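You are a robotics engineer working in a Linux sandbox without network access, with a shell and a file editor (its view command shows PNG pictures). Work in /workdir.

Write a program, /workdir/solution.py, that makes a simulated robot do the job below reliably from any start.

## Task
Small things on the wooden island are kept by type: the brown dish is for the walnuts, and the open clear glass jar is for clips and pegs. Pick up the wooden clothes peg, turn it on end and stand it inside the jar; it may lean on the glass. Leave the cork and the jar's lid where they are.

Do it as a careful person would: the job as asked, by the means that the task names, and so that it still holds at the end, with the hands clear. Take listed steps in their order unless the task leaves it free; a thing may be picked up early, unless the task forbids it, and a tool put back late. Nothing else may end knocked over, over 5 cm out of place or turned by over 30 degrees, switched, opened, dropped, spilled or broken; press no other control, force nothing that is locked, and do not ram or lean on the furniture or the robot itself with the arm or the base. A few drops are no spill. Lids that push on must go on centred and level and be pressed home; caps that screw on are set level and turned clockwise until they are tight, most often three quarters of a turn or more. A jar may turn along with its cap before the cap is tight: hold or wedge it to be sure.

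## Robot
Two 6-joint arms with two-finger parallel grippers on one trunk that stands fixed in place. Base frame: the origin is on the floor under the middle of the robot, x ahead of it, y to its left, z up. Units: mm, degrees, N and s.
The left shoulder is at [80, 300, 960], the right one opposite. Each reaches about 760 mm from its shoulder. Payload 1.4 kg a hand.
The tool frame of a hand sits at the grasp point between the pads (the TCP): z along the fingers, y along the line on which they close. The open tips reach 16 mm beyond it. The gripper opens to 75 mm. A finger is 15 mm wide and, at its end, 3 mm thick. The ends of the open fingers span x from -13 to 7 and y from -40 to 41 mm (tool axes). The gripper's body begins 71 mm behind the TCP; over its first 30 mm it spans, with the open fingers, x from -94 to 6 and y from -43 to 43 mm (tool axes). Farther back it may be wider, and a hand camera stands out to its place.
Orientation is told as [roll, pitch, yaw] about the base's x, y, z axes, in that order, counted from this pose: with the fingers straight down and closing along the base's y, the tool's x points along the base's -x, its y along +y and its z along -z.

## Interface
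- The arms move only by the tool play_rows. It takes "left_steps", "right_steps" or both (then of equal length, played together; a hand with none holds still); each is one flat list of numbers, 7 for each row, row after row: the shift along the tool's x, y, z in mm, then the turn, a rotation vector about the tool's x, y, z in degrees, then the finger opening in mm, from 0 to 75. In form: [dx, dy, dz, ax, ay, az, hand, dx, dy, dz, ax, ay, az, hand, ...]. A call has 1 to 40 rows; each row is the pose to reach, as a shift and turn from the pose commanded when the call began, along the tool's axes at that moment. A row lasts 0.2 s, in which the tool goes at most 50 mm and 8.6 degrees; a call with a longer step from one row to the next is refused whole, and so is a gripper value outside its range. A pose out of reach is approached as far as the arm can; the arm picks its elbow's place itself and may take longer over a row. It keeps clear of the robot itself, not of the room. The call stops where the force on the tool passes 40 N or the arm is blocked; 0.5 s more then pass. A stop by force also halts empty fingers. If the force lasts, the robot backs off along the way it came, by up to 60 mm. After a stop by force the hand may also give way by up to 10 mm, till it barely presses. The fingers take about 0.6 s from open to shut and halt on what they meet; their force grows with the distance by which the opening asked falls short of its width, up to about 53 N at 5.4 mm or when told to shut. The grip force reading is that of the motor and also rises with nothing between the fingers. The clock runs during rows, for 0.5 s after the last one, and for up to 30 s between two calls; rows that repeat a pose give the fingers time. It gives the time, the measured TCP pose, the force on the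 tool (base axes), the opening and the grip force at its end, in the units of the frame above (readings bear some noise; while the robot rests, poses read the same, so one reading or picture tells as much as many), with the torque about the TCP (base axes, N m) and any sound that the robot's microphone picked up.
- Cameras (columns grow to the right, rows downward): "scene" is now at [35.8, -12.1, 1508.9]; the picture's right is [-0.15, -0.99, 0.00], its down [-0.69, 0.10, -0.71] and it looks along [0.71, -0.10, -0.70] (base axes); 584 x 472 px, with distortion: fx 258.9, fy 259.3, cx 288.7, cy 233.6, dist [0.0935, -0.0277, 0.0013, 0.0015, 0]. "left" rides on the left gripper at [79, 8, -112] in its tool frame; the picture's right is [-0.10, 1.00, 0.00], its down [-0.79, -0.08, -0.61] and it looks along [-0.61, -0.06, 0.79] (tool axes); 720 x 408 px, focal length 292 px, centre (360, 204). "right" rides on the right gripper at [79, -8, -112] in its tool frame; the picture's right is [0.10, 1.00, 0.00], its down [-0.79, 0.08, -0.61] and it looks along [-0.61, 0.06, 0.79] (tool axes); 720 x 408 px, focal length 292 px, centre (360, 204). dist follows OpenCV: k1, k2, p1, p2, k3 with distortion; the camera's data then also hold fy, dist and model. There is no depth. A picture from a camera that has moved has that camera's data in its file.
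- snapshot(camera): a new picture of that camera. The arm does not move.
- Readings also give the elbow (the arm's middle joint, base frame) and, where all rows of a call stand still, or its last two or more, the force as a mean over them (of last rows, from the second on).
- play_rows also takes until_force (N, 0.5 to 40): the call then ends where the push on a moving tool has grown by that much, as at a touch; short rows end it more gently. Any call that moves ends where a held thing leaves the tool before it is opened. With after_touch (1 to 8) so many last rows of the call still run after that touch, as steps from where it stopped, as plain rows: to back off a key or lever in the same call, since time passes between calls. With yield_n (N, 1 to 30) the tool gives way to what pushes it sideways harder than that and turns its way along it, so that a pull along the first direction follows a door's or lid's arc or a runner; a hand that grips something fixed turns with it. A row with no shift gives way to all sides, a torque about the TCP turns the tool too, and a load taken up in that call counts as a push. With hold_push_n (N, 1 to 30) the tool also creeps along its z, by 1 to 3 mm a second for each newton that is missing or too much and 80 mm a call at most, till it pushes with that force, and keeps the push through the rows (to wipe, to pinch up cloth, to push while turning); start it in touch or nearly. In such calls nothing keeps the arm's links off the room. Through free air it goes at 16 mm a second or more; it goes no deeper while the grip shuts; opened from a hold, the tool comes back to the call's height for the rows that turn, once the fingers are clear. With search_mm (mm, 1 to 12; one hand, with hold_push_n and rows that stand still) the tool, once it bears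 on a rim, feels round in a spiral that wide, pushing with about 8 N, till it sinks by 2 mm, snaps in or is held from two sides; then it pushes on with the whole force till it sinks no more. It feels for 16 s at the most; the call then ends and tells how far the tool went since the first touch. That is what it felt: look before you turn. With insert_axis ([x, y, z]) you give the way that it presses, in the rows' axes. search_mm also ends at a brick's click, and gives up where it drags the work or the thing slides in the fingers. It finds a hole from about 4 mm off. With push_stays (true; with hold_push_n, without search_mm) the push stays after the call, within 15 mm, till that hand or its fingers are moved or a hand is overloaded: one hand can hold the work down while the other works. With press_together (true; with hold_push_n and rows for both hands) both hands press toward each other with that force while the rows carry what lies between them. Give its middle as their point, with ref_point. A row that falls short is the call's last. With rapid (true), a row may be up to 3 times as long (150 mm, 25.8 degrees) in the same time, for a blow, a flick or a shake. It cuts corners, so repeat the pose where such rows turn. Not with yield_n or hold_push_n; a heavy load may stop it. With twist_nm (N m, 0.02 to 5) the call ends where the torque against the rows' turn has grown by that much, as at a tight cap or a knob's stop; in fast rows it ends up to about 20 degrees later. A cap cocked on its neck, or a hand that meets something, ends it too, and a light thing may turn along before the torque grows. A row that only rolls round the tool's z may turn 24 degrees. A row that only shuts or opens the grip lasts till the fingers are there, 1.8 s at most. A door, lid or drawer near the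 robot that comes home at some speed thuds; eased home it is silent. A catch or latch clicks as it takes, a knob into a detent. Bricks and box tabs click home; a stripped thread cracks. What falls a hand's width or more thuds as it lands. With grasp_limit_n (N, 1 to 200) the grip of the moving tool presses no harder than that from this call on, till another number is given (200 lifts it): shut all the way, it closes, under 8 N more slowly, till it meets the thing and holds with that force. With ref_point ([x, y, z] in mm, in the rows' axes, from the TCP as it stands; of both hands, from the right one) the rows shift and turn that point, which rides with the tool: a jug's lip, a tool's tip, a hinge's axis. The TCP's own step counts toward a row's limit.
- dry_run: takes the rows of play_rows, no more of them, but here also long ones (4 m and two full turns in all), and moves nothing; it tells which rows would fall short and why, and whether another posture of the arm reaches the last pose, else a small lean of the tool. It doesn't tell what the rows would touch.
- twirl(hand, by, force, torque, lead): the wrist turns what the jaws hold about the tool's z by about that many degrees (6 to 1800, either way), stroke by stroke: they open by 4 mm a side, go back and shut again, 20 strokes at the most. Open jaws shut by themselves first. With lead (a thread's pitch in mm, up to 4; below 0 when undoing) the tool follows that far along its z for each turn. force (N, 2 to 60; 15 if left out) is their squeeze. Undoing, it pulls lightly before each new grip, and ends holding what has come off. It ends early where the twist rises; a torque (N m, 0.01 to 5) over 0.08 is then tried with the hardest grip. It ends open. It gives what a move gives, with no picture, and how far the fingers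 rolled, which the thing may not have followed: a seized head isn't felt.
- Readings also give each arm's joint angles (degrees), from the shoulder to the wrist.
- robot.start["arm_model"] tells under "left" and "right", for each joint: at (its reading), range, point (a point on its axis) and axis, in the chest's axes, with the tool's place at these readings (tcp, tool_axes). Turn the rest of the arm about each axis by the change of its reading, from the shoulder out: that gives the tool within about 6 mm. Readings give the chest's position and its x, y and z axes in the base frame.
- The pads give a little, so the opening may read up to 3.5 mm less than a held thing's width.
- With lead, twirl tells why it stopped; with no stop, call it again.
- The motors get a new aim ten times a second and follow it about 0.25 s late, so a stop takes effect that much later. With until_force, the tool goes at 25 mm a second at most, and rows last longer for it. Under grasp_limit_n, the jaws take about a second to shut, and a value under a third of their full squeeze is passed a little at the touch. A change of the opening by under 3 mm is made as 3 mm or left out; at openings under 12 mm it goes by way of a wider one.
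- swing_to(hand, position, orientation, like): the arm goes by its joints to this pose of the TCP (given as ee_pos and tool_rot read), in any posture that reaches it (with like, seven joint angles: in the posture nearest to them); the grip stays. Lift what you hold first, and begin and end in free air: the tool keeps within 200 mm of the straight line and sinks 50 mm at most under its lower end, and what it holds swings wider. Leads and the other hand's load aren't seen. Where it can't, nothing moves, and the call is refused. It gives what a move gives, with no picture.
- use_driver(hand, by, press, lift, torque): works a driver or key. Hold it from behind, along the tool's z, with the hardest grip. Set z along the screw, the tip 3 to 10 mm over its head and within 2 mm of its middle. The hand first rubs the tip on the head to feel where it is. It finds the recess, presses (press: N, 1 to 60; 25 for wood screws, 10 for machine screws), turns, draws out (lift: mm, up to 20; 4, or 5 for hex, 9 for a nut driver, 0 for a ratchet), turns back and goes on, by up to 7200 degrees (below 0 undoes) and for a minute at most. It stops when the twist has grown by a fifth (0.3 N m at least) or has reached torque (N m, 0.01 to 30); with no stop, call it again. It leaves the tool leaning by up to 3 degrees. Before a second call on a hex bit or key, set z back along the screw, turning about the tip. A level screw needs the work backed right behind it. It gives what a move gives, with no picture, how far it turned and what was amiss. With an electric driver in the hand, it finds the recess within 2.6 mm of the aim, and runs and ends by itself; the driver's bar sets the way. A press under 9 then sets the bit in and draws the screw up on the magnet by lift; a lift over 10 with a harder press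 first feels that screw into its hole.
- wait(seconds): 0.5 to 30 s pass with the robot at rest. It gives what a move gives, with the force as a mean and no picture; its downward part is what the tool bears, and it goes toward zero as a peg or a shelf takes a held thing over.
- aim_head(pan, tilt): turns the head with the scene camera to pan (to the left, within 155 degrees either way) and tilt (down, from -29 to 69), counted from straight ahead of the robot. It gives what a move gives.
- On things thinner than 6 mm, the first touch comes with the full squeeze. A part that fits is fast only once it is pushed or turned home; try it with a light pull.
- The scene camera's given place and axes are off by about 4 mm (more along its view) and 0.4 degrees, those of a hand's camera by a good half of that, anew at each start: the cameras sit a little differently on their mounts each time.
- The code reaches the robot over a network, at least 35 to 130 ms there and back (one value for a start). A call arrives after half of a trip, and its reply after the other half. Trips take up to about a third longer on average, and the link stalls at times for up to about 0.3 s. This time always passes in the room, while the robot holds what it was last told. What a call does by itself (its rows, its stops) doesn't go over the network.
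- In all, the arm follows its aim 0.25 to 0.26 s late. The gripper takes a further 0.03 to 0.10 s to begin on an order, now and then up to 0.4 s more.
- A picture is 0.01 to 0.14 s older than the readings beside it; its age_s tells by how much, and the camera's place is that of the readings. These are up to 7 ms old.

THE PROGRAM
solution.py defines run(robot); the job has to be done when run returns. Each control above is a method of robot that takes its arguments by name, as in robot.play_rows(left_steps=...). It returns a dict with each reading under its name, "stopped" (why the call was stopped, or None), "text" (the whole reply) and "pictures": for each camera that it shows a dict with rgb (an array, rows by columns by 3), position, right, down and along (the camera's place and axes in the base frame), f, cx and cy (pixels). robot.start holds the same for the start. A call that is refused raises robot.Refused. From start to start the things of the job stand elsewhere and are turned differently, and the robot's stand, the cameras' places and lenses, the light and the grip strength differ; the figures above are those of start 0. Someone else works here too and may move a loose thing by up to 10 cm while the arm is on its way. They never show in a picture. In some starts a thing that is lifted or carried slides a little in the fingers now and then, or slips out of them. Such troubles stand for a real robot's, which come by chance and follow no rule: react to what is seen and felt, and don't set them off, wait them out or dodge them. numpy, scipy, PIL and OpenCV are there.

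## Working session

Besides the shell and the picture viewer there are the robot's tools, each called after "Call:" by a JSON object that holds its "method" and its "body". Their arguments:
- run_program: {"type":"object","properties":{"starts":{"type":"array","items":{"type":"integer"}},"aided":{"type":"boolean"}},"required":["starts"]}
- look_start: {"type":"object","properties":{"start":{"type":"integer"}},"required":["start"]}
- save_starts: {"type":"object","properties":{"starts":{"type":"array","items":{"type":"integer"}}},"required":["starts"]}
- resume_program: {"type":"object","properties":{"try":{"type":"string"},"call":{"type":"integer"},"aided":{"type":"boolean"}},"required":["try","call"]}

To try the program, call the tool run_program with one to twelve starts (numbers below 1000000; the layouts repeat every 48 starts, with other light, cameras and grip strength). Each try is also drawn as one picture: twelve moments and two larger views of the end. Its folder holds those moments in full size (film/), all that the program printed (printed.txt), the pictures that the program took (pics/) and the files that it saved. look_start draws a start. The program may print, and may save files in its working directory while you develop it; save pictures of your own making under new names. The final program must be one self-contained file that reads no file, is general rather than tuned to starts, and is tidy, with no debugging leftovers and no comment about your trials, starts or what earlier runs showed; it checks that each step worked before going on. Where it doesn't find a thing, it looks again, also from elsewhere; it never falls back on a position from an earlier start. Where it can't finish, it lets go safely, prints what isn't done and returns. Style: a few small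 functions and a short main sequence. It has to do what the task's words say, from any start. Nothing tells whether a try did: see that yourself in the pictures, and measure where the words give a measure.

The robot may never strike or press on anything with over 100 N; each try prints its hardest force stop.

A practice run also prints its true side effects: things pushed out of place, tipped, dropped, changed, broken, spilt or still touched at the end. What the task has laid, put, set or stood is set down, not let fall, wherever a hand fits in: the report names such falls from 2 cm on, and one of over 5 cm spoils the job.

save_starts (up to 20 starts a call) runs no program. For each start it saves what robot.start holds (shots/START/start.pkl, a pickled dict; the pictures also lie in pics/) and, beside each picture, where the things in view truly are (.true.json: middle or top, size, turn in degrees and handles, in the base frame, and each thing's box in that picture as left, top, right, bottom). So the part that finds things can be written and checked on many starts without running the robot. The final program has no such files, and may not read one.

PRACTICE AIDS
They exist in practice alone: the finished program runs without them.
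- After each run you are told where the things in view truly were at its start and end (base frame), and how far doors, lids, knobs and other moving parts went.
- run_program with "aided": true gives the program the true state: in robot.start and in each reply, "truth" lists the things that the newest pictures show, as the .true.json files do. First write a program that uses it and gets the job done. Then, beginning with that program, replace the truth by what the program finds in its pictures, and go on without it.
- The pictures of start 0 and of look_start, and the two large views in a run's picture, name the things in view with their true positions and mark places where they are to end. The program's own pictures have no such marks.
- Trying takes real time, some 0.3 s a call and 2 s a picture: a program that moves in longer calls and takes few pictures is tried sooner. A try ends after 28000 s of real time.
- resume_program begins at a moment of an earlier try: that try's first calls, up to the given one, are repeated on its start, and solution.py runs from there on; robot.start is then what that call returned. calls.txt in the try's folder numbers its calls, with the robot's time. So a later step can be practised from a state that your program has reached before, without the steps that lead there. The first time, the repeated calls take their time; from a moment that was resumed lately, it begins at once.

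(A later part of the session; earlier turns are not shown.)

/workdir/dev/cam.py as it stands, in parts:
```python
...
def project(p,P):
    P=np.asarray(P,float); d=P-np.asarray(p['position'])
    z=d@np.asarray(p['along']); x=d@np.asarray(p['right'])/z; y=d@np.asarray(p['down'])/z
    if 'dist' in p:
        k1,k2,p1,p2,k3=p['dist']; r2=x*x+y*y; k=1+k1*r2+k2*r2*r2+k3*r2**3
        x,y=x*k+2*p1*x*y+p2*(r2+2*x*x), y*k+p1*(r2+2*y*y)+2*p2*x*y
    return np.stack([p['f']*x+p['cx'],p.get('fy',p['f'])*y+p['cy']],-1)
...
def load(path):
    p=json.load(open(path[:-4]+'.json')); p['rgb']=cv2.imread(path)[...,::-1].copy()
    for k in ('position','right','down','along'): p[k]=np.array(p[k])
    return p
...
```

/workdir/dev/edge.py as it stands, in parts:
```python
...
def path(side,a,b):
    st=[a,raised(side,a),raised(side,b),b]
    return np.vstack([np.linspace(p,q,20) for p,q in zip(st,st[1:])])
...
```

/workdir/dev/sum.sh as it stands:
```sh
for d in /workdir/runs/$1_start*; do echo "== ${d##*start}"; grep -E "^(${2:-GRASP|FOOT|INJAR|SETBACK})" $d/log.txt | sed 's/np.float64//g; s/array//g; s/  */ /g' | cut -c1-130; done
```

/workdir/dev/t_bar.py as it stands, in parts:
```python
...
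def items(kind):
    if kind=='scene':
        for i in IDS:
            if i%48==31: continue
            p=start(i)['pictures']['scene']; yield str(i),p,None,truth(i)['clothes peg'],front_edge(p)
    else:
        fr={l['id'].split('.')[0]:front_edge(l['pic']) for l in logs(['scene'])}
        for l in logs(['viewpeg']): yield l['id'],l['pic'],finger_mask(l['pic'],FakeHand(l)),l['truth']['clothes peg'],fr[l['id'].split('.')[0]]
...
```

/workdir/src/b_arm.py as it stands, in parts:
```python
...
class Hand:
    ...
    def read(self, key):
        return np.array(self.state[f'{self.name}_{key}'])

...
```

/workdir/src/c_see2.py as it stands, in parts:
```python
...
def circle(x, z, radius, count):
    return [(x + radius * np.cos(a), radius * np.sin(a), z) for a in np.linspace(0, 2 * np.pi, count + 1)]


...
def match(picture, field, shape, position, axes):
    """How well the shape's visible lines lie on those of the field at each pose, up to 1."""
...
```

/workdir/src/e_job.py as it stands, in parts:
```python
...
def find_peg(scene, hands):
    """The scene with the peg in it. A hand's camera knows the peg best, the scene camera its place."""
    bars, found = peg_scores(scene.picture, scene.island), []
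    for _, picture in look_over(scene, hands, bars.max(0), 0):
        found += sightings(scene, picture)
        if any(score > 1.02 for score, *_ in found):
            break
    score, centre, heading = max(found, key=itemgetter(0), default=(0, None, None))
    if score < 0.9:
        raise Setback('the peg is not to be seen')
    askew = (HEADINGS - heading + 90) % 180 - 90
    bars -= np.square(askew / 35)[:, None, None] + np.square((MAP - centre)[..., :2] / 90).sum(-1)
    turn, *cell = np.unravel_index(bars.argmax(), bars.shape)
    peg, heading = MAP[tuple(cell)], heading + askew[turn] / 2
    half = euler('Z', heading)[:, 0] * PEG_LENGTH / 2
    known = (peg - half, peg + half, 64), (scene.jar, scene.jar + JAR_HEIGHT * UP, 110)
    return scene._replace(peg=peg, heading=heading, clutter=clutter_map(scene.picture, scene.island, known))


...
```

Call:
{"method": "run_program", "body": {"starts": [32,84,85,87,88,89,155,157,169,172,174,179], "aided": true}}

```text
start 32: the program ran to its end; ended at 278 s after 100 calls; force stops 0; side effects: none; picture: runs/028_start32/film.png
truly, at the start (base frame, mm): clothes peg middle [575.0, 22.0, 925.0], turned 73.0 degrees; nut jar top [670.0, -42.0, 924.0], turned 145.0 degrees; cork middle [564.0, 200.0, 939.0], turned 90.0 degrees; nut cracker middle [660.0, -400.0, 957.0], turned -90.0 degrees; nut cracker lever middle [660.0, -393.0, 1062.0], turned to -31.9 degrees (shut -32.0, open 9.0); nut jar middle [670.0, -42.0, 964.0], turned 145.0 degrees
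truly, at the end (base frame, mm): clothes peg middle [676.0, -43.0, 959.0], turned -132.0 degrees; nut jar top [670.0, -42.0, 924.0], turned 145.0 degrees; nut cracker lever middle [660.0, -393.0, 1062.0], turned to -31.9 degrees (shut -32.0, open 9.0); cork middle [564.0, 200.0, 939.0], turned 90.0 degrees; nut cracker middle [660.0, -400.0, 957.0], turned -90.0 degrees
truly, parts that move: nut cracker lever turns from -32 (shut) to 9 (open) degrees: -31.9 at the start, -31.9 to -31.9 on the way, -31.9 at the end
The peg stands in the jar.

start 84: the program ran to its end; ended at 198 s after 64 calls; force stops 0; side effects: none; picture: runs/028_start84/film.png
truly, at the start (base frame, mm): clothes peg middle [429.0, 59.0, 925.0], turned -91.0 degrees; nut jar top [541.0, -40.0, 924.0], turned -161.0 degrees; cork middle [450.0, 285.0, 939.0], turned 90.0 degrees; nut cracker lever middle [460.0, -393.0, 1062.0], turned to -31.9 degrees (shut -32.0, open 9.0); nut cracker middle [460.0, -400.0, 957.0], turned -90.0 degrees; walnut middle [639.0, -452.0, 944.0], turned 113.0 degrees; jar lid middle [660.0, 100.0, 927.0], turned 90.0 degrees; nut jar middle [541.0, -40.0, 964.0], turned -161.0 degrees; walnut middle [660.0, -416.0, 944.0], turned 113.0 degrees; side plate middle [660.0, -440.0, 932.0], turned 95.0 degrees
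truly, at the end (base frame, mm): clothes peg middle [544.0, -49.0, 960.0], turned 156.0 degrees; nut jar top [541.0, -40.0, 924.0], turned -161.0 degrees; nut cracker lever middle [460.0, -393.0, 1062.0], turned to -31.9 degrees (shut -32.0, open 9.0); cork middle [450.0, 285.0, 939.0], turned 90.0 degrees; nut cracker middle [460.0, -400.0, 957.0], turned -90.0 degrees; nut jar middle [541.0, -40.0, 964.0], turned -161.0 degrees; walnut middle [639.0, -452.0, 944.0], turned 113.0 degrees; walnut middle [660.0, -416.0, 944.0], turned 113.0 degrees; side plate middle [660.0, -440.0, 932.0], turned 95.0 degrees; walnut middle [681.0, -452.0, 944.0], turned 103.0 degrees
truly, parts that move: nut cracker lever turns from -32 (shut) to 9 (open) degrees: -31.9 at the start, -31.9 to -31.9 on the way, -31.9 at the end
Looking again, since the peg is not where it was.
The peg stands in the jar.

start 85: the program ran to its end; ended at 145 s after 55 calls; force stops 0; side effects: none; picture: runs/028_start85/film.png
truly, at the start (base frame, mm): clothes peg middle [485.0, 102.0, 925.0], turned 56.0 degrees; nut jar top [622.0, -75.0, 924.0], turned -152.0 degrees; cork middle [522.0, 300.0, 939.0], turned 90.0 degrees; nut cracker lever middle [460.0, -293.0, 1062.0], turned to -31.9 degrees (shut -32.0, open 9.0); nut cracker middle [460.0, -300.0, 957.0], turned -90.0 degrees; jar lid middle [660.0, 200.0, 927.0], turned 90.0 degrees; walnut middle [639.0, -352.0, 944.0], turned 113.0 degrees; side plate middle [660.0, -340.0, 932.0], turned 95.0 degrees; walnut middle [660.0, -316.0, 944.0], turned 113.0 degrees
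truly, at the end (base frame, mm): clothes peg middle [628.0, -77.0, 960.0], turned -97.0 degrees; nut jar top [622.0, -75.0, 924.0], turned -152.0 degrees; nut cracker lever middle [460.0, -293.0, 1062.0], turned to -31.9 degrees (shut -32.0, open 9.0); nut cracker middle [460.0, -300.0, 957.0], turned -90.0 degrees; cork middle [522.0, 300.0, 939.0], turned 90.0 degrees; walnut middle [639.0, -352.0, 944.0], turned 113.0 degrees; walnut middle [660.0, -316.0, 944.0], turned 113.0 degrees; side plate middle [660.0, -340.0, 932.0], turned 95.0 degrees; walnut middle [681.0, -352.0, 944.0], turned 103.0 degrees; nut jar middle [622.0, -75.0, 964.0], turned -152.0 degrees; jar lid middle [660.0, 200.0, 927.0], turned 90.0 degrees
truly, parts that move: nut cracker lever turns from -32 (shut) to 9 (open) degrees: -31.9 at the start, -31.9 to -31.9 on the way, -31.9 at the end
Looking again, since the peg is not where it was.
The peg stands in the jar.

start 87: the program ran to its end; ended at 274 s after 100 calls; force stops 0; side effects: none; picture: runs/028_start87/film.png
truly, at the start (base frame, mm): clothes peg middle [387.0, 126.0, 925.0], turned 54.0 degrees; nut jar top [476.0, 25.0, 924.0], turned -160.0 degrees; cork middle [450.0, 303.0, 939.0], turned 90.0 degrees; nut cracker lever middle [460.0, -243.0, 1062.0], turned to -31.9 degrees (shut -32.0, open 9.0); nut cracker middle [460.0, -250.0, 957.0], turned -90.0 degrees; nut jar middle [476.0, 25.0, 964.0], turned -160.0 degrees; jar lid middle [660.0, 250.0, 927.0], turned 90.0 degrees; walnut middle [639.0, -302.0, 944.0], turned 113.0 degrees
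truly, at the end (base frame, mm): clothes peg middle [484.0, 23.0, 960.0], turned 143.0 degrees; nut jar top [476.0, 25.0, 924.0], turned -160.0 degrees; nut cracker lever middle [460.0, -243.0, 1062.0], turned to -31.9 degrees (shut -32.0, open 9.0); cork middle [450.0, 303.0, 939.0], turned 90.0 degrees; nut cracker middle [460.0, -250.0, 957.0], turned -90.0 degrees; nut jar middle [476.0, 25.0, 964.0], turned -160.0 degrees; walnut middle [639.0, -302.0, 944.0], turned 113.0 degrees; walnut middle [660.0, -266.0, 944.0], turned 113.0 degrees; jar lid middle [660.0, 250.0, 927.0], turned 90.0 degrees; side plate middle [660.0, -290.0, 932.0], turned 95.0 degrees; walnut middle [681.0, -302.0, 944.0], turned 103.0 degrees
truly, parts that move: nut cracker lever turns from -32 (shut) to 9 (open) degrees: -31.9 at the start, -31.9 to -31.9 on the way, -31.9 at the end
Looking again, since the left arm was stopped: stopped in row 4 (left hand): the held thing left the tool; the commanded pose is now the measured one.
Looking again, since the left arm was stopped: stopped in row 5 (left hand): the held thing left the tool; the commanded pose is now the measured one.
The peg stands in the jar.

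start 88: the program ran to its end; ended at 192 s after 71 calls; force stops 0; side effects: none; picture: runs/028_start88/film.png
truly, at the start (base frame, mm): clothes peg middle [522.0, 81.0, 925.0], turned 23.0 degrees; nut jar top [517.0, 8.0, 924.0], turned 89.0 degrees; cork middle [366.0, 250.0, 939.0], turned 90.0 degrees; nut cracker lever middle [510.0, -343.0, 1062.0], turned to -31.9 degrees (shut -32.0, open 9.0); nut cracker middle [510.0, -350.0, 957.0], turned -90.0 degrees; nut jar middle [517.0, 8.0, 964.0], turned 89.0 degrees; jar lid middle [710.0, 150.0, 927.0], turned 90.0 degrees
truly, at the end (base frame, mm): clothes peg middle [524.0, 6.0, 960.0], turned 145.0 degrees; nut jar top [515.0, 8.0, 924.0], turned 92.0 degrees; nut cracker lever middle [510.0, -343.0, 1062.0], turned to -31.9 degrees (shut -32.0, open 9.0); cork middle [366.0, 250.0, 939.0], turned 90.0 degrees; nut cracker middle [510.0, -350.0, 957.0], turned -90.0 degrees; nut jar middle [515.0, 8.0, 964.0], turned 92.0 degrees; walnut middle [689.0, -402.0, 944.0], turned 113.0 degrees; walnut middle [710.0, -366.0, 944.0], turned 113.0 degrees
truly, parts that move: nut cracker lever turns from -32 (shut) to 9 (open) degrees: -31.9 at the start, -31.9 to -31.9 on the way, -31.9 at the end
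The peg stands in the jar.

start 89: the program ran to its end; ended at 288 s after 102 calls; force stops 0; side effects: none; picture: runs/028_start89/film.png
truly, at the start (base frame, mm): clothes peg middle [571.0, 91.0, 925.0], turned 66.0 degrees; nut jar top [530.0, -19.0, 924.0], turned -20.0 degrees; cork middle [450.0, 237.0, 939.0], turned 90.0 degrees; nut cracker lever middle [460.0, -293.0, 1062.0], turned to -31.9 degrees (shut -32.0, open 9.0); nut cracker middle [460.0, -300.0, 957.0], turned -90.0 degrees; jar lid middle [660.0, 200.0, 927.0], turned 90.0 degrees; nut jar middle [530.0, -19.0, 964.0], turned -20.0 degrees; walnut middle [639.0, -352.0, 944.0], turned 113.0 degrees
truly, at the end (base frame, mm): clothes peg middle [533.0, -23.0, 959.0], turned 150.0 degrees; nut jar top [530.0, -19.0, 924.0], turned -20.0 degrees; nut cracker lever middle [460.0, -293.0, 1062.0], turned to -31.9 degrees (shut -32.0, open 9.0); cork middle [450.0, 237.0, 939.0], turned 90.0 degrees; nut cracker middle [460.0, -300.0, 957.0], turned -90.0 degrees; walnut middle [639.0, -352.0, 944.0], turned 113.0 degrees; walnut middle [660.0, -316.0, 944.0], turned 113.0 degrees; side plate middle [660.0, -340.0, 932.0], turned 95.0 degrees; nut jar middle [530.0, -19.0, 964.0], turned -20.0 degrees; walnut middle [681.0, -352.0, 944.0], turned 103.0 degrees; jar lid middle [660.0, 200.0, 927.0], turned 90.0 degrees
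truly, parts that move: nut cracker lever turns from -32 (shut) to 9 (open) degrees: -31.9 at the start, -31.9 to -31.9 on the way, -31.9 at the end
Looking again, since the peg is not where it was.
Looking again, since the peg has shifted in the fingers.
The peg stands in the jar.

start 155: the program ran to its end; ended at 202 s after 77 calls; force stops 0; side effects: none; picture: runs/028_start155/film.png
truly, at the start (base frame, mm): clothes peg middle [607.0, -8.0, 925.0], turned -176.0 degrees; nut jar top [755.0, -88.0, 924.0], turned 28.0 degrees; nut cracker middle [660.0, -300.0, 957.0], turned -90.0 degrees; cork middle [650.0, 228.0, 939.0], turned 90.0 degrees; nut cracker lever middle [660.0, -293.0, 1062.0], turned to -31.9 degrees (shut -32.0, open 9.0); nut jar middle [755.0, -88.0, 964.0], turned 28.0 degrees; walnut middle [839.0, -352.0, 944.0], turned 113.0 degrees
truly, at the end (base frame, mm): clothes peg middle [765.0, -91.0, 960.0], turned 14.0 degrees; nut jar top [755.0, -88.0, 924.0], turned 28.0 degrees; nut cracker lever middle [660.0, -293.0, 1062.0], turned to -31.9 degrees (shut -32.0, open 9.0); nut cracker middle [660.0, -300.0, 957.0], turned -90.0 degrees; cork middle [650.0, 228.0, 939.0], turned 90.0 degrees
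truly, parts that move: nut cracker lever turns from -32 (shut) to 9 (open) degrees: -31.9 at the start, -31.9 to -31.9 on the way, -31.9 at the end
The peg stands in the jar.

start 157: the program ran to its end; ended at 229 s after 88 calls; force stops 0; side effects: none; picture: runs/028_start157/film.png
truly, at the start (base frame, mm): clothes peg middle [587.0, 47.0, 925.0], turned -141.0 degrees; nut jar top [457.0, 12.0, 924.0], turned 135.0 degrees; cork middle [405.0, 250.0, 939.0], turned 90.0 degrees; nut cracker lever middle [510.0, -343.0, 1062.0], turned to -31.9 degrees (shut -32.0, open 9.0); nut cracker middle [510.0, -350.0, 957.0], turned -90.0 degrees; nut jar middle [457.0, 12.0, 964.0], turned 135.0 degrees; jar lid middle [710.0, 150.0, 927.0], turned 90.0 degrees
truly, at the end (base frame, mm): clothes peg middle [462.0, 8.0, 959.0], turned -38.0 degrees; nut jar top [457.0, 12.0, 924.0], turned 135.0 degrees; nut cracker lever middle [510.0, -343.0, 1062.0], turned to -31.9 degrees (shut -32.0, open 9.0); cork middle [405.0, 250.0, 939.0], turned 90.0 degrees; nut cracker middle [510.0, -350.0, 957.0], turned -90.0 degrees; nut jar middle [457.0, 12.0, 964.0], turned 135.0 degrees; walnut middle [689.0, -402.0, 944.0], turned 113.0 degrees; walnut middle [710.0, -366.0, 944.0], turned 113.0 degrees
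truly, parts that move: nut cracker lever turns from -32 (shut) to 9 (open) degrees: -31.9 at the start, -31.9 to -31.9 on the way, -31.9 at the end
Looking again, since the peg is not where it was.
The peg stands in the jar.

start 169: the program ran to its end; ended at 191 s after 74 calls; force stops 0; side effects: none; picture: runs/028_start169/film.png
truly, at the start (base frame, mm): clothes peg middle [539.0, 39.0, 925.0], turned -56.0 degrees; nut jar top [760.0, -16.0, 924.0], turned -79.0 degrees; cork middle [600.0, 239.0, 939.0], turned 90.0 degrees; nut cracker middle [610.0, -250.0, 957.0], turned -90.0 degrees; nut cracker lever middle [610.0, -243.0, 1062.0], turned to -31.9 degrees (shut -32.0, open 9.0)
truly, at the end (base frame, mm): clothes peg middle [768.0, -16.0, 960.0], turned -169.0 degrees; nut jar top [760.0, -16.0, 924.0], turned -79.0 degrees; nut cracker lever middle [610.0, -243.0, 1062.0], turned to -31.9 degrees (shut -32.0, open 9.0); cork middle [600.0, 239.0, 939.0], turned 90.0 degrees; nut cracker middle [610.0, -250.0, 957.0], turned -90.0 degrees
truly, parts that move: nut cracker lever turns from -32 (shut) to 9 (open) degrees: -31.9 at the start, -31.9 to -31.9 on the way, -31.9 at the end
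The peg stands in the jar.

start 172: the program ran to its end; ended at 116 s after 43 calls; force stops 0; side effects: none; picture: runs/028_start172/film.png
truly, at the start (base frame, mm): clothes peg middle [545.0, 173.0, 925.0], turned -91.0 degrees; nut jar top [514.0, 36.0, 924.0], turned 129.0 degrees; cork middle [399.0, 300.0, 939.0], turned 90.0 degrees; nut cracker lever middle [460.0, -293.0, 1062.0], turned to -31.9 degrees (shut -32.0, open 9.0); nut cracker middle [460.0, -300.0, 957.0], turned -90.0 degrees; nut jar middle [514.0, 36.0, 964.0], turned 129.0 degrees; jar lid middle [660.0, 200.0, 927.0], turned 90.0 degrees; walnut middle [639.0, -352.0, 944.0], turned 113.0 degrees
truly, at the end (base frame, mm): clothes peg middle [520.0, 34.0, 959.0], turned 146.0 degrees; nut jar top [514.0, 36.0, 924.0], turned 129.0 degrees; nut cracker lever middle [460.0, -293.0, 1062.0], turned to -31.9 degrees (shut -32.0, open 9.0); cork middle [399.0, 300.0, 939.0], turned 90.0 degrees; nut cracker middle [460.0, -300.0, 957.0], turned -90.0 degrees; walnut middle [639.0, -352.0, 944.0], turned 113.0 degrees; nut jar middle [514.0, 36.0, 964.0], turned 129.0 degrees; walnut middle [660.0, -316.0, 944.0], turned 113.0 degrees; side plate middle [660.0, -340.0, 932.0], turned 95.0 degrees; walnut middle [681.0, -352.0, 944.0], turned 103.0 degrees; jar lid middle [660.0, 200.0, 927.0], turned 90.0 degrees
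truly, parts that move: nut cracker lever turns from -32 (shut) to 9 (open) degrees: -31.9 at the start, -31.9 to -31.9 on the way, -31.9 at the end
The peg stands in the jar.

start 174: the program ran to its end; ended at 330 s after 125 calls; force stops 0; side effects: none; picture: runs/028_start174/film.png
truly, at the start (base frame, mm): clothes peg middle [556.0, 89.0, 925.0], turned -58.0 degrees; nut jar top [514.0, -62.0, 924.0], turned -162.0 degrees; cork middle [447.0, 200.0, 939.0], turned 90.0 degrees; nut cracker middle [560.0, -400.0, 957.0], turned -90.0 degrees; nut cracker lever middle [560.0, -393.0, 1062.0], turned to -31.9 degrees (shut -32.0, open 9.0); compactor start key middle [585.0, 316.0, 732.0], slid to -0.0 (shut 0.0, open 4.0); nut jar middle [514.0, -62.0, 964.0], turned -162.0 degrees
truly, at the end (base frame, mm): clothes peg middle [512.0, -52.0, 960.0], turned 146.0 degrees; nut jar top [514.0, -61.0, 924.0], turned -161.0 degrees; nut cracker lever middle [560.0, -393.0, 1062.0], turned to -31.9 degrees (shut -32.0, open 9.0); cork middle [447.0, 200.0, 939.0], turned 90.0 degrees; nut cracker middle [560.0, -400.0, 957.0], turned -90.0 degrees; nut jar middle [514.0, -61.0, 964.0], turned -161.0 degrees
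truly, parts that move: nut cracker lever turns from -32 (shut) to 9 (open) degrees: -31.9 at the start, -31.9 to -31.9 on the way, -31.9 at the end; compactor start key slides from 0 (shut) to 4 (open) mm: -0 at the start, -0 to -0 on the way, -0 at the end
Looking again, since the left arm was stopped: stopped in row 5 (left hand): the held thing left the tool; the commanded pose is now the measured one.
The peg stands in the jar.

start 179: the program ran to its end; ended at 163 s after 65 calls; force stops 0; side effects: none; picture: runs/028_start179/film.png
truly, at the start (base frame, mm): clothes peg middle [518.0, 111.0, 925.0], turned -68.0 degrees; nut jar top [703.0, 117.0, 924.0], turned -129.0 degrees; cork middle [391.0, 245.0, 939.0], turned 135.0 degrees; compactor safety knob middle [518.0, 408.0, 725.0], turned to -0.0 degrees (shut 0.0, open 90.0); jar lid middle [679.0, 255.0, 927.0], turned 135.0 degrees
truly, at the end (base frame, mm): clothes peg middle [710.0, 114.0, 960.0], turned 161.0 degrees; nut jar top [703.0, 117.0, 924.0], turned -129.0 degrees; cork middle [391.0, 245.0, 939.0], turned 135.0 degrees; jar lid middle [679.0, 255.0, 927.0], turned 135.0 degrees
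truly, parts that move: compactor safety knob turns from 0 (shut) to 90 (open) degrees: -0 at the start, -0 to -0 on the way, -0 at the end; compactor ram slides from 0 (shut) to 335 (open) mm: 0 at the start, 0 to 0 on the way, 0 at the end; nut cracker lever turns from -32 (shut) to 9 (open) degrees: -31.9 at the start, -31.9 to -31.9 on the way, -31.9 at the end
Looking again, since the left arm was stopped: stopped in row 5 (left hand): the held thing left the tool; the commanded pose is now the measured one.
The peg stands in the jar.
```

```bash
cd /workdir; for s in 87 174 179; do echo == $s; grep -B5 -A1 -E "held thing left" runs/028_start$s/log.txt | grep -v "^SETBACK" | cut -c1-175; grep -E "^(FOUND|GRASP)" runs/028_start$s/log.txt | sed 's/np.float64//g; s/array//g; s/  */ /g' | cut -c1-150; done; echo == 32; grep -E "^(FOUND|GRASP|FOOT|INJAR|SETBACK)" runs/028_start32/log.txt | sed 's/np.float64//g; s/array//g; s/  */ /g' | cut -c1-150
```

```text
== 87
  #18 54.8 l n5 T0 [358.7, 88.4, 939.2] [0.6, -1.5, 4.4] 22.8 [ 55  22   0  99  62 122 -82] 
  #19 56.4 l n2 d0 [359.9, 86.7, 938.6] [0.0, -3.0, 5.1] 11.4 [ 55  22   0  99  61 122 -83] 
  #20 57.6 l n3 d16 [356.6, 88.1, 944.5] [-1.6, 2.0, -1.7] 11.4 [ 55  22   0  97  65 120 -82] 
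  #21 59.4 l n6 d56 [359.7, 87.4, 991.7] [-0.2, -1.1, -1.5] 11.4 [ 55  20   0  89  74 121 -83] 
done pick_up
  #22 61.1 l n27 d126 [385.6, 54.4, 1063.6] [0.4, -0.4, 0.2] 0.0 [ 55  22   0  70  80 121 -83] stopped in row 4 (left hand): the held thing left the tool; the comman
  #23 64.5 l n14 d283 [359.0, 300.2, 1200.2] [3.5, -0.6, 6.5] 74.9 [  0 -12   0  72  82  75 -90] 
--
  #51 150.8 l n5 T0 [361.9, 90.1, 943.3] [0.4, 1.4, 5.5] 20.9 [ 16  13   0 109  52  60 100] 
  #52 152.2 l n2 d0 [363.1, 88.9, 943.1] [0.1, 1.3, 4.6] 11.1 [ 16  13   0 109  51  59  99] 
  #53 153.9 l n3 d21 [358.2, 90.0, 947.6] [1.3, -0.1, -1.3] 11.1 [ 16  13   0 108  55  60 100] 
  #54 155.9 l n7 d56 [363.8, 90.1, 1001.5] [0.7, 0.1, -2.1] 10.9 [ 15  11   0  98  64  60 100] 
done pick_up
  #55 157.8 l n31 d118 [379.4, 85.7, 1103.9] [0.6, 0.2, 0.2] 0.0 [16 13  0 73 83 60 99] stopped in row 5 (left hand): the held thing left the tool; the comman
  #56 166.1 l n38 d239 [360.3, 300.2, 1200.9] [0.3, -0.6, -0.4] 74.8 [  0 -12   0  72  82  75 -90] 
FOUND 3 [384. 124. 920.] 59 [480.2 34.1 920. ] | ([387.0, 126.0, 925.0], 54.0, 0, [920.0, 930.0])
GRASP left [ 0. -15. 30. 0. -28.] None [ 1.2 -32.3 45. 8. 24.5]
FOUND 13 [356. 62. 920.] 90 [480.3 34.2 920. ] | ([354.0, 58.0, 925.0], 85.0, 0, [920.0, 930.0])
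GRASP left [180. -5. 30. 0. -28.] None [ 1.2 -32.3 45. 8. 24.5]
FOUND 18 [434. 82. 920.] 18 [479.2 16.5 920. ] | ([429.0, 78.0, 925.0], 12.0, 0, [920.0, 930.0])
GRASP left [ 0. 10. 30. 0. -28.] None [ 1.2 -34.1 45. 8. 24.5]
== 174
  #45 130.3 l n5 T0 [504.4, 135.1, 933.1] [-0.3, -2.0, 6.2] 18.1 [ 36  39   0  73  63 122 -98] 
  #46 131.7 l n2 d0 [505.4, 135.5, 932.8] [2.5, -7.3, 6.7] 11.8 [ 36  39   0  74  62 122 -98] 
  #47 132.9 l n3 d23 [502.8, 136.5, 935.4] [-2.0, 0.9, -2.1] 11.8 [ 35  39   0  73  64 121 -98] 
  #48 134.7 l n6 d61 [485.4, 143.8, 988.1] [-0.1, 1.0, -1.5] 11.8 [ 36  33   0  71  72 121 -98] 
done pick_up
  #49 137.0 l n28 d223 [525.1, 114.6, 1079.8] [0.5, 0.0, 0.2] 0.0 [ 36  39   0  42  80 121 -97] stopped in row 5 (left hand): the held thing left the tool; the comman
  #50 140.1 l n13 d277 [360.4, 299.1, 1196.6] [-0.8, -0.5, -4.0] 75.1 [  0 -12   0  73  81  76 -90] 
FOUND 4 [556. 98. 920.] 127 [509.5 -60.1 920. ] | ([556.0, 89.0, 925.0], -58.0, 0, [920.0, 930.0])
GRASP left [ 0 -9 -35 0 -8] (([530., 160., 920.]), 228.0) [ 1.2 -38.7 45. 8. 24.5]
FOUND 11 [524. 150. 920.] 48 [509.8 -60. 920. ] | ([520.0, 147.0, 925.0], 44.0, 0, [920.0, 930.0])
GRASP left [ 0. 0. 30. 0. -28.] None [ 1.2 -38.7 45. 8. 24.5]
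FOUND 18 [550. 114. 920.] 75 [509.7 -60. 920. ] | ([547.0, 108.0, 925.0], -109.0, 180, [920.0, 930.0])
GRASP right [180 -27 -50 0 0] (([510., 160., 920.]), 48.0) [ 1.2 28.1 45. 8. 24.5]
FOUND 24 [510. 168. 920.] 47 [510.1 -59.9 920. ] | ([507.0, 166.0, 925.0], -136.0, 180, [920.0, 930.0])
GRASP left [ 0. 0. 30. 0. -28.] None [ 1.2 -38.6 45. 8. 24.5]
== 179
  #17 47.9 l n5 T0 [508.8, 142.8, 938.2] [4.0, 0.4, 5.9] 22.8 [  6  38   0  71  66  66 103] 
  #18 49.3 l n2 d0 [510.8, 142.8, 937.8] [-5.1, 2.0, 1.8] 11.4 [  6  38   0  71  65  66 103] 
  #19 50.5 l n3 d23 [506.2, 143.0, 947.5] [-4.1, 2.2, -1.5] 11.4 [  6  38   0  69  68  66 103] 
  #20 52.1 l n5 d55 [488.7, 150.2, 991.3] [-1.2, -0.7, -3.0] 11.4 [  6  32   0  68  74  66 102] 
done pick_up
  #21 54.1 l n31 d133 [535.8, 147.2, 1074.9] [0.4, -0.5, -0.3] 0.0 [  6  37   0  43  80  66 102] stopped in row 5 (left hand): the held thing left the tool; the comman
  #22 62.5 l n39 d263 [362.1, 300.1, 1196.4] [1.3, -0.4, 4.2] 75.0 [  0 -11   0  71  82  75 -85] 
FOUND 2 [526. 114. 920.] 108 [704.9 113.4 920. ] | ([518.0, 111.0, 925.0], -68.0, 0, [920.0, 930.0])
GRASP left [180. -15. 24. 0. -28.] None [ 30.8 -16.1 60. 8. 12.7]
FOUND 8 [540. 84. 920.] 59 [705.1 113. 920. ] | ([535.0, 85.0, 925.0], 62.0, 0, [920.0, 930.0])
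GRASP left [ 0. -15. 24. -8. -28.] None [ 30.8 -16.2 60. 8. 12.7]
== 32
FOUND 19 [572. 32. 920.] 77 [664.3 -32.5 920. ] | ([575.0, 22.0, 925.0], 73.0, 0, [920.0, 930.0])
GRASP right [180 -18 -45 0 8] (([ 550., -220., 920.]), 72.0) [27.5 23.9 58. 8. 14. ]
FOUND 24 [ 548. -208. 920.] 71 [672.7 -44.9 920. ] | ([550.0, -215.0, 925.0], 73.0, 0, [920.0, 930.0])
GRASP right [ 0. 0. 25. 0. -28.] None [29.2 22.6 59. 8. 13.3]
FOOT [61.6 -3.6 35.6]
INJAR True ([676.0, -43.0, 959.0], -132.0, 71, [923.0, 995.0])
```

```bash
cd /workdir && sed -n '1,/^FOUND/p' runs/028_start32/log.txt | grep -v "^  #" | cut -c1-170; ls runs/028_start32/pics | head -30; ls runs/023_start32/pics | head -40 | tr '\n' ' '
```

```text
 fit_jar 0 35 0.50 [ 664.3  -32.5 1042.4] | [670.0, -42.0, 924.0]
done survey
 fit_peg 1 (6, 6) 0.53 [587.3  11.3 929.8] az 76 el -2 | ([575.0, 22.0, 925.0], 73.0, 0, [920.0, 930.0])
 sightings [('0.90', array([587.,  11.]))]
 fit_peg 2 (6, 6) 0.27 [597.1 216.  925.7] az 171 el -3 | ([575.0, 22.0, 925.0], 73.0, 0, [920.0, 930.0])
 fit_peg 3 (6, 6) 0.35 [557.6 354.5 913.5] az 8 el 3 | ([575.0, 22.0, 925.0], 73.0, 0, [920.0, 930.0])
 sightings [('0.79', array([597., 216.])), ('0.77', array([558., 355.]))]
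 fit_peg 4 (6, 6) 0.51 [585.2   7.8 932.9] az 76 el -2 | ([575.0, 22.0, 925.0], 73.0, 0, [920.0, 930.0])
 fit_peg 5 (6, 6) 0.25 [797.2 -87.2 915.4] az 162 el -6 | ([575.0, 22.0, 925.0], 73.0, 0, [920.0, 930.0])
 sightings [('0.97', array([585.,   8.])), ('0.61', array([797., -87.]))]
 fit_peg 6 (6, 6) 0.35 [633.7  89.2 918.4] az 66 el 3 | ([575.0, 22.0, 925.0], 73.0, 0, [920.0, 930.0])
 fit_peg 7 (6, 6) 0.39 [604.3 218.8 917.5] az 170 el -3 | ([575.0, 22.0, 925.0], 73.0, 0, [920.0, 930.0])
 sightings [('0.92', array([634.,  89.])), ('0.92', array([604., 219.]))]
 fit_peg 8 (6, 6) 0.52 [585.3  11.1 929.7] az 76 el -1 | ([575.0, 22.0, 925.0], 73.0, 0, [920.0, 930.0])
 sightings [('0.90', array([585.,  11.]))]
 fit_peg 9 (6, 6) 0.32 [643.5 360.1 921.1] az 180 el -2 | ([575.0, 22.0, 925.0], 73.0, 0, [920.0, 930.0])
 fit_peg 10 (6, 6) 0.32 [580.5 199.9 915.1] az -0 el -1 | ([575.0, 22.0, 925.0], 73.0, 0, [920.0, 930.0])
 sightings [('0.82', array([644., 360.])), ('0.79', array([580., 200.]))]
 fit_peg 11 (6, 6) 0.36 [640.2  84.  918.2] az 68 el 5 | ([575.0, 22.0, 925.0], 73.0, 0, [920.0, 930.0])
 sightings [('0.94', array([640.,  84.]))]
 fit_peg 12 (6, 6) 0.51 [588.6   4.8 931.3] az 73 el -4 | ([575.0, 22.0, 925.0], 73.0, 0, [920.0, 930.0])
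 fit_peg 13 (6, 6) 0.28 [ 514.5 -226.9  917.8] az 90 el -2 | ([575.0, 22.0, 925.0], 73.0, 0, [920.0, 930.0])
 fit_peg 14 (6, 6) 0.25 [794.2 -90.1 920.3] az 160 el -7 | ([575.0, 22.0, 925.0], 73.0, 0, [920.0, 930.0])
 sightings [('0.92', array([589.,   5.])), ('0.63', array([ 515., -227.])), ('0.59', array([794., -90.]))]
 fit_peg 15 (6, 6) 0.27 [813.5 351.9 920.4] az -3 el 4 | ([575.0, 22.0, 925.0], 73.0, 0, [920.0, 930.0])
 fit_peg 16 (6, 6) 0.46 [616.5 -17.9 918.3] az 68 el -9 | ([575.0, 22.0, 925.0], 73.0, 0, [920.0, 930.0])
 fit_peg 17 (6, 6) 0.32 [751.8 349.9 931.8] az 175 el -3 | ([575.0, 22.0, 925.0], 73.0, 0, [920.0, 930.0])
 sightings [('0.76', array([814., 352.])), ('0.89', array([616., -18.])), ('0.73', array([752., 350.]))]
 fit_peg 18 (6, 6) 0.41 [615.   85.9 933. ] az 75 el 9 | ([575.0, 22.0, 925.0], 73.0, 0, [920.0, 930.0])
 sightings [('1.02', array([615.,  86.]))]
FOUND 19 [572.  32. 920.] 77 [664.3 -32.5 920. ] | ([575.0, 22.0, 925.0], 73.0, 0, [920.0, 930.0])
000_left.json
000_left.png
000_right.json
000_right.png
000_scene.json
000_scene.png
006_scene.json
006_scene.png
009_right.json
009_right.png
013_left.json
013_left.png
016_left.json
016_left.png
019_left.json
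019_left.png
023_right.json
023_right.png
027_left.json
027_left.png
030_left.json
030_left.png
034_right.json
034_right.png
038_left.json
038_left.png
041_left.json
041_left.png
045_right.json
045_right.png
000_left.json 000_left.png 000_right.json 000_right.png 000_scene.json 000_scene.png 006_scene.json 006_scene.png 008_right.json 008_right.png 013_left.json 013_left.png 016_left.json 016_left.png 019_left.json 019_left.png 022_left.json 022_left.png 025_left.json 025_left.png 027_left.json 027_left.png 031_right.json 031_right.png 035_left.json 035_left.png 038_left.json 038_left.png 042_right.json 042_right.png 046_scene.json 046_scene.png 048_right.json 048_right.png 052_left.json 052_left.png 055_left.json 055_left.png 058_left.json 058_left.png 
```

```bash
cd /workdir && cat dev/v1.py; python3 - <<'EOF'
import sys; sys.path[:0]=['dev']
import cam,cv2,numpy as np
d='runs/028_start32/pics/'
ims=[]
for n in ('006_scene','013_left','023_right','019_left','045_right','030_left'):
    p=cam.load(d+n+'.png'); im=p['rgb'][...,::-1].copy()
    for P,c in (((575,22,925),(0,255,0)),((615,86,925),(0,0,255)),((637,86,920),(255,0,255))):
        u=cam.project(p,P); cv2.circle(im,tuple(np.int32(u)),14,c,1)
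    ims.append(cv2.resize(im,(720,408)))
cv2.imwrite('view/a.png',np.vstack([np.hstack(ims[i:i+2]) for i in (0,2,4)]))
EOF
```

```text
from data import *
L=pickle.load(open(sys.argv[1]+'/log.pkl','rb'))
ims=[]
for k in map(int,sys.argv[2:]):
    l=L[k]
    pics=l['args'][0] if l['tag']=='peg' else [l['args'][0]]
    for p in pics:
        im=bgr(p)
        if l['tag']=='peg':
            s,c,d=l['out']
            for e,col in ((c+36*d,(0,0,255)),(c-36*d,(255,0,0))): cv2.circle(im,tuple(np.int32(project(pics[-1],e))),3,col,-1)
        else:
            for q in circle(0,0,27,24): cv2.circle(im,tuple(np.int32(project(p,l['out'][1]+q))),1,(255,0,0),-1)
        cv2.putText(im,f"{k} {l['out'][0]:.2f}",(5,18),0,0.6,(0,255,0),2); ims.append(im)
while len(ims)%2: ims.append(ims[0]*0)
cv2.imwrite('/workdir/view/a.png',np.vstack([np.hstack(ims[i:i+2]) for i in range(0,len(ims),2)]))
```

View /workdir/view/a.png

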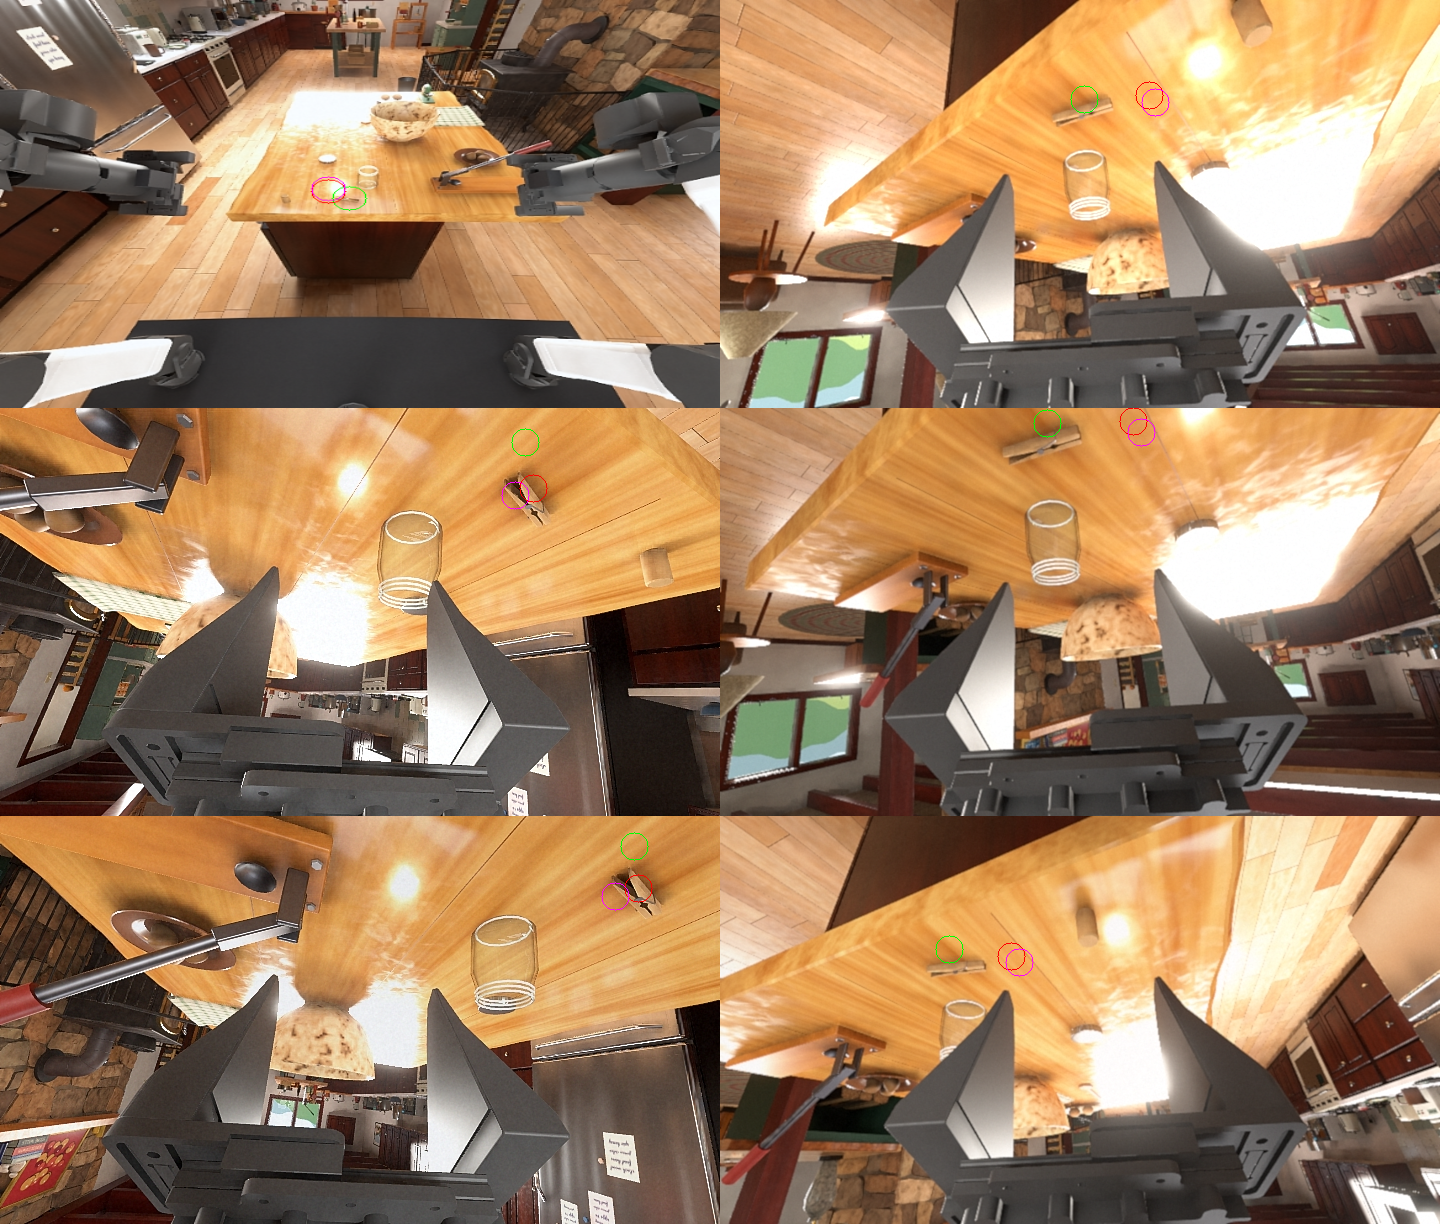

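```bash
cd /workdir && cat > dev/margin.py <<'EOF'
import re,glob,json,numpy as np
rows=[]
for d in sorted(glob.glob('runs/0[12]*_start*')):
    if int(d[5:8])<17: continue
    try: L=open(d+'/log.txt').read().splitlines()
    except OSError: continue
    s=int(d.split('start')[1])
    try: cork=[t['centre'] for c in ('scene','left','right') for t in json.load(open(f'shots/{s%48}/pics/000_{c}.true.json'))['things'] if t['name']=='cork'][0]
    except Exception: cork=[9e3,9e3]
    cur=[];fits=[]
    for l in L:
        m=re.match(r' fit_peg \d+ \(6, 6\) ([-\d.]+) \[ *([-\d.]+) +([-\d.]+).*az (-?\d+).*\| \(\[([-\d.]+), ([-\d.]+), [-\d.]+\], ([-\d.]+)',l)
        if m: fits.append([float(v) for v in m.groups()])
        elif l.startswith(' sightings'):
            sc=[float(v) for v in re.findall(r"\('([-\d.]+)'",l)]
            for f,t in zip(fits[-len(sc):] if sc else [],sc):
                dp=np.hypot(f[1]-f[4],f[2]-f[5]); dc=np.hypot(f[1]-cork[0],f[2]-cork[1]); da=abs((f[3]-f[6]+90)%180-90)
                cur.append((t,f[0],'peg' if dp<95 and da<20 else 'cork' if dc<70 else 'other',dp))
            fits=[]
        elif l.startswith('FOUND') or l.startswith('SETBACK in find_peg'):
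            m=re.match(r'FOUND \d+ \[ *([-\d.]+) +([-\d.]+).*\| \(\[([-\d.]+), ([-\d.]+)',l)
            err=np.hypot(float(m[1])-float(m[3]),float(m[2])-float(m[4])) if m else -1
            rows.append((d[5:],cur,err)); cur=[]
print(len(rows))
A={k:np.array([(t,f,dp) for _,c,_ in rows for t,f,n,dp in c if n==k]) for k in ('peg','cork','other')}
for k,a in A.items(): print(k,len(a),'total',np.percentile(a[:,0],[0,5,25,50,95,100]).round(2),'fit',np.percentile(a[:,1],[0,5,25,50,95,100]).round(2))
for d,c,err in rows:
    b={k:max([(t,f,round(dp)) for t,f,n,dp in c if n==k],default=(0,0,0)) for k in A}
    if b['peg'][0]-max(b['cork'][0],b['other'][0])<0.2 or err>20 or err<0: print(d,b,'err %.0f'%err)
EOF
python3 dev/margin.py
```

```text
196
peg 407 total [0.44 0.58 0.83 0.96 1.29 1.41] fit [0.15 0.25 0.38 0.44 0.6  0.66]
cork 121 total [0.49 0.58 0.65 0.7  0.87 1.  ] fit [0.18 0.21 0.24 0.27 0.38 0.4 ]
other 694 total [0.42 0.51 0.59 0.68 0.81 0.92] fit [0.13 0.19 0.26 0.31 0.49 0.56]
018_start26 {'peg': (1.25, 0.57, 13), 'cork': (0, 0, 0), 'other': (0.92, 0.52, 230)} err 21
018_start28 {'peg': (0, 0, 0), 'cork': (0, 0, 0), 'other': (0.86, 0.41, 245)} err -1
018_start31 {'peg': (1.03, 0.43, 30), 'cork': (0.88, 0.37, 274), 'other': (0.81, 0.49, 137)} err 16
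018_start31 {'peg': (1.01, 0.43, 29), 'cork': (0.87, 0.36, 273), 'other': (0.77, 0.48, 129)} err 16
018_start31 {'peg': (1.02, 0.41, 26), 'cork': (0.86, 0.36, 273), 'other': (0.78, 0.49, 133)} err 13
018_start31 {'peg': (0.98, 0.39, 31), 'cork': (0.87, 0.36, 274), 'other': (0.83, 0.52, 137)} err 16
018_start31 {'peg': (0.99, 0.39, 29), 'cork': (0.85, 0.37, 255), 'other': (0.84, 0.51, 134)} err 16
018_start31 {'peg': (0.98, 0.4, 27), 'cork': (0.85, 0.38, 273), 'other': (0.81, 0.5, 133)} err 13
018_start31 {'peg': (1.03, 0.43, 26), 'cork': (0.86, 0.38, 275), 'other': (0.85, 0.5, 134)} err 16
018_start31 {'peg': (1.01, 0.41, 29), 'cork': (0.85, 0.36, 273), 'other': (0.8, 0.51, 138)} err 16
018_start31 {'peg': (0.99, 0.4, 28), 'cork': (0.86, 0.36, 274), 'other': (0.77, 0.49, 131)} err 16
018_start31 {'peg': (0.98, 0.4, 29), 'cork': (0.87, 0.37, 273), 'other': (0.8, 0.5, 134)} err 16
018_start31 {'peg': (1.01, 0.42, 28), 'cork': (0.87, 0.36, 274), 'other': (0.78, 0.48, 127)} err 16
020_start56 {'peg': (0.6, 0.23, 92), 'cork': (0.6, 0.26, 399), 'other': (0.79, 0.35, 266)} err -1
020_start56 {'peg': (0.54, 0.23, 68), 'cork': (0.62, 0.24, 412), 'other': (0.79, 0.36, 263)} err -1
020_start56 {'peg': (0.51, 0.18, 40), 'cork': (0.6, 0.23, 412), 'other': (0.78, 0.43, 275)} err -1
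020_start56 {'peg': (0.53, 0.24, 74), 'cork': (0.61, 0.25, 399), 'other': (0.78, 0.37, 185)} err -1
020_start56 {'peg': (0.45, 0.19, 34), 'cork': (0.58, 0.24, 400), 'other': (0.76, 0.35, 282)} err -1
020_start56 {'peg': (0.6, 0.24, 90), 'cork': (0.61, 0.25, 400), 'other': (0.79, 0.36, 267)} err -1
020_start56 {'peg': (0, 0, 0), 'cork': (0.58, 0.23, 411), 'other': (0.79, 0.38, 185)} err -1
020_start56 {'peg': (0.64, 0.23, 94), 'cork': (0.59, 0.23, 423), 'other': (0.81, 0.38, 185)} err -1
020_start56 {'peg': (0, 0, 0), 'cork': (0.58, 0.23, 400), 'other': (0.76, 0.4, 273)} err -1
020_start62 {'peg': (0.93, 0.43, 20), 'cork': (0.69, 0.28, 197), 'other': (0.82, 0.49, 243)} err 6
025_start83 {'peg': (1.13, 0.55, 11), 'cork': (1.0, 0.38, 243), 'other': (0, 0, 0)} err 4
027_start31 {'peg': (1.0, 0.41, 31), 'cork': (0.82, 0.35, 279), 'other': (0.78, 0.46, 130)} err 13
027_start31 {'peg': (1.01, 0.42, 29), 'cork': (0.84, 0.38, 279), 'other': (0.77, 0.48, 137)} err 12
027_start31 {'peg': (1.01, 0.42, 26), 'cork': (0.87, 0.36, 265), 'other': (0.77, 0.4, 136)} err 12
027_start31 {'peg': (0.99, 0.45, 18), 'cork': (0.9, 0.39, 277), 'other': (0.8, 0.48, 133)} err 13
027_start79 {'peg': (0.94, 0.47, 37), 'cork': (0.79, 0.25, 254), 'other': (0.72, 0.34, 343)} err 4
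027_start79 {'peg': (0.86, 0.43, 17), 'cork': (0.64, 0.25, 321), 'other': (0.71, 0.34, 348)} err -1
027_start79 {'peg': (0.84, 0.36, 35), 'cork': (0.69, 0.32, 321), 'other': (0.67, 0.37, 286)} err -1
027_start79 {'peg': (0.81, 0.35, 36), 'cork': (0.75, 0.34, 320), 'other': (0.69, 0.32, 343)} err -1
027_start79 {'peg': (0.95, 0.49, 38), 'cork': (0.79, 0.22, 264), 'other': (0.71, 0.32, 336)} err 4
028_start32 {'peg': (1.02, 0.41, 75), 'cork': (0.92, 0.39, 199), 'other': (0.82, 0.32, 345)} err 10
028_start87 {'peg': (1.05, 0.54, 25), 'cork': (0.86, 0.34, 178), 'other': (0, 0, 0)} err 4
```

```bash
cd /workdir && cat >> dev/margin.py <<'EOF'
best=np.array([max([t for t,f,n,dp in c if n=='peg'],default=0) for d,c,err in rows if err>=0 and int(d.split('start')[1])%48!=31])
print('best peg score per search',len(best),np.histogram(best,[0,.9,1.02,1.05,1.1,1.15,1.2,1.3,2])[0])
print('cork top',np.sort(A['cork'][:,0])[-10:],'other top',np.sort(A['other'][:,0])[-6:])
H={'(14, 14)':[],'(6, 5)':[]}
for d in sorted(glob.glob('runs/0[12]*_start*')):
    if int(d[5:8])<17: continue
    try: L=open(d+'/log.txt').read().splitlines()
    except OSError: continue
    for l in L:
        m=re.match(r' fit_peg \d+ (\(14, 14\)|\(6, 5\)) ([-\d.]+) \[ *([-\d.]+) +([-\d.]+).*\| \(\[([-\d.]+), ([-\d.]+)',l)
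        if m: H[m[1]].append((float(m[2]),np.hypot(float(m[3])-float(m[5]),float(m[4])-float(m[6]))))
for k,v in H.items():
    v=np.array(v); print(k,'on peg',np.sort(v[v[:,1]<30,0])[:14],(v[:,1]<30).sum(),'off',np.sort(v[v[:,1]>=30,0])[-8:])
EOF
python3 dev/margin.py | tail -4
```

```text
best peg score per search 156 [ 0  1  2  8 24 33 71 17]
cork top [0.86 0.87 0.87 0.87 0.87 0.87 0.88 0.9  0.92 1.  ] other top [0.89 0.89 0.9  0.91 0.91 0.92]
(14, 14) on peg [0.37 0.39 0.44 0.44 0.45 0.45 0.45 0.46 0.47 0.47 0.47 0.48 0.48 0.48] 165 off [0.15 0.22 0.23 0.36]
(6, 5) on peg [0.41 0.41 0.42 0.45 0.45 0.46 0.46 0.46 0.46 0.47 0.47 0.48 0.48 0.48] 150 off [0.07 0.09 0.1  0.13 0.15 0.15 0.17 0.36]
```

```bash
cd /workdir && sed -i 's/score > 1.02 for/score > 1.08 for/' src/e_job.py && sh dev/build.sh final && cp solution.py dev/final_v2.py && python3 -m py_compile solution.py && (python3 -m pyflakes solution.py 2>&1 | head); wc -l solution.py; grep -nE "open\(|pickle|truth|spy|TODO|debug" solution.py; grep -n "print(" solution.py; awk 'length>120' solution.py; ls runs shots | sed 's/.*start//' | grep -E '^[0-9]+$' | sort -nu | awk '$1>=170' | tr '\n' ' '
```

```text
python3.13: No module named pyflakes
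847 solution.py
836:            print(f'Looking again, since {setback}.')
847:    print('The peg stands in the jar.' if done else 'Not done: the peg was not seen standing in the jar.')
172 174 179 227 
```

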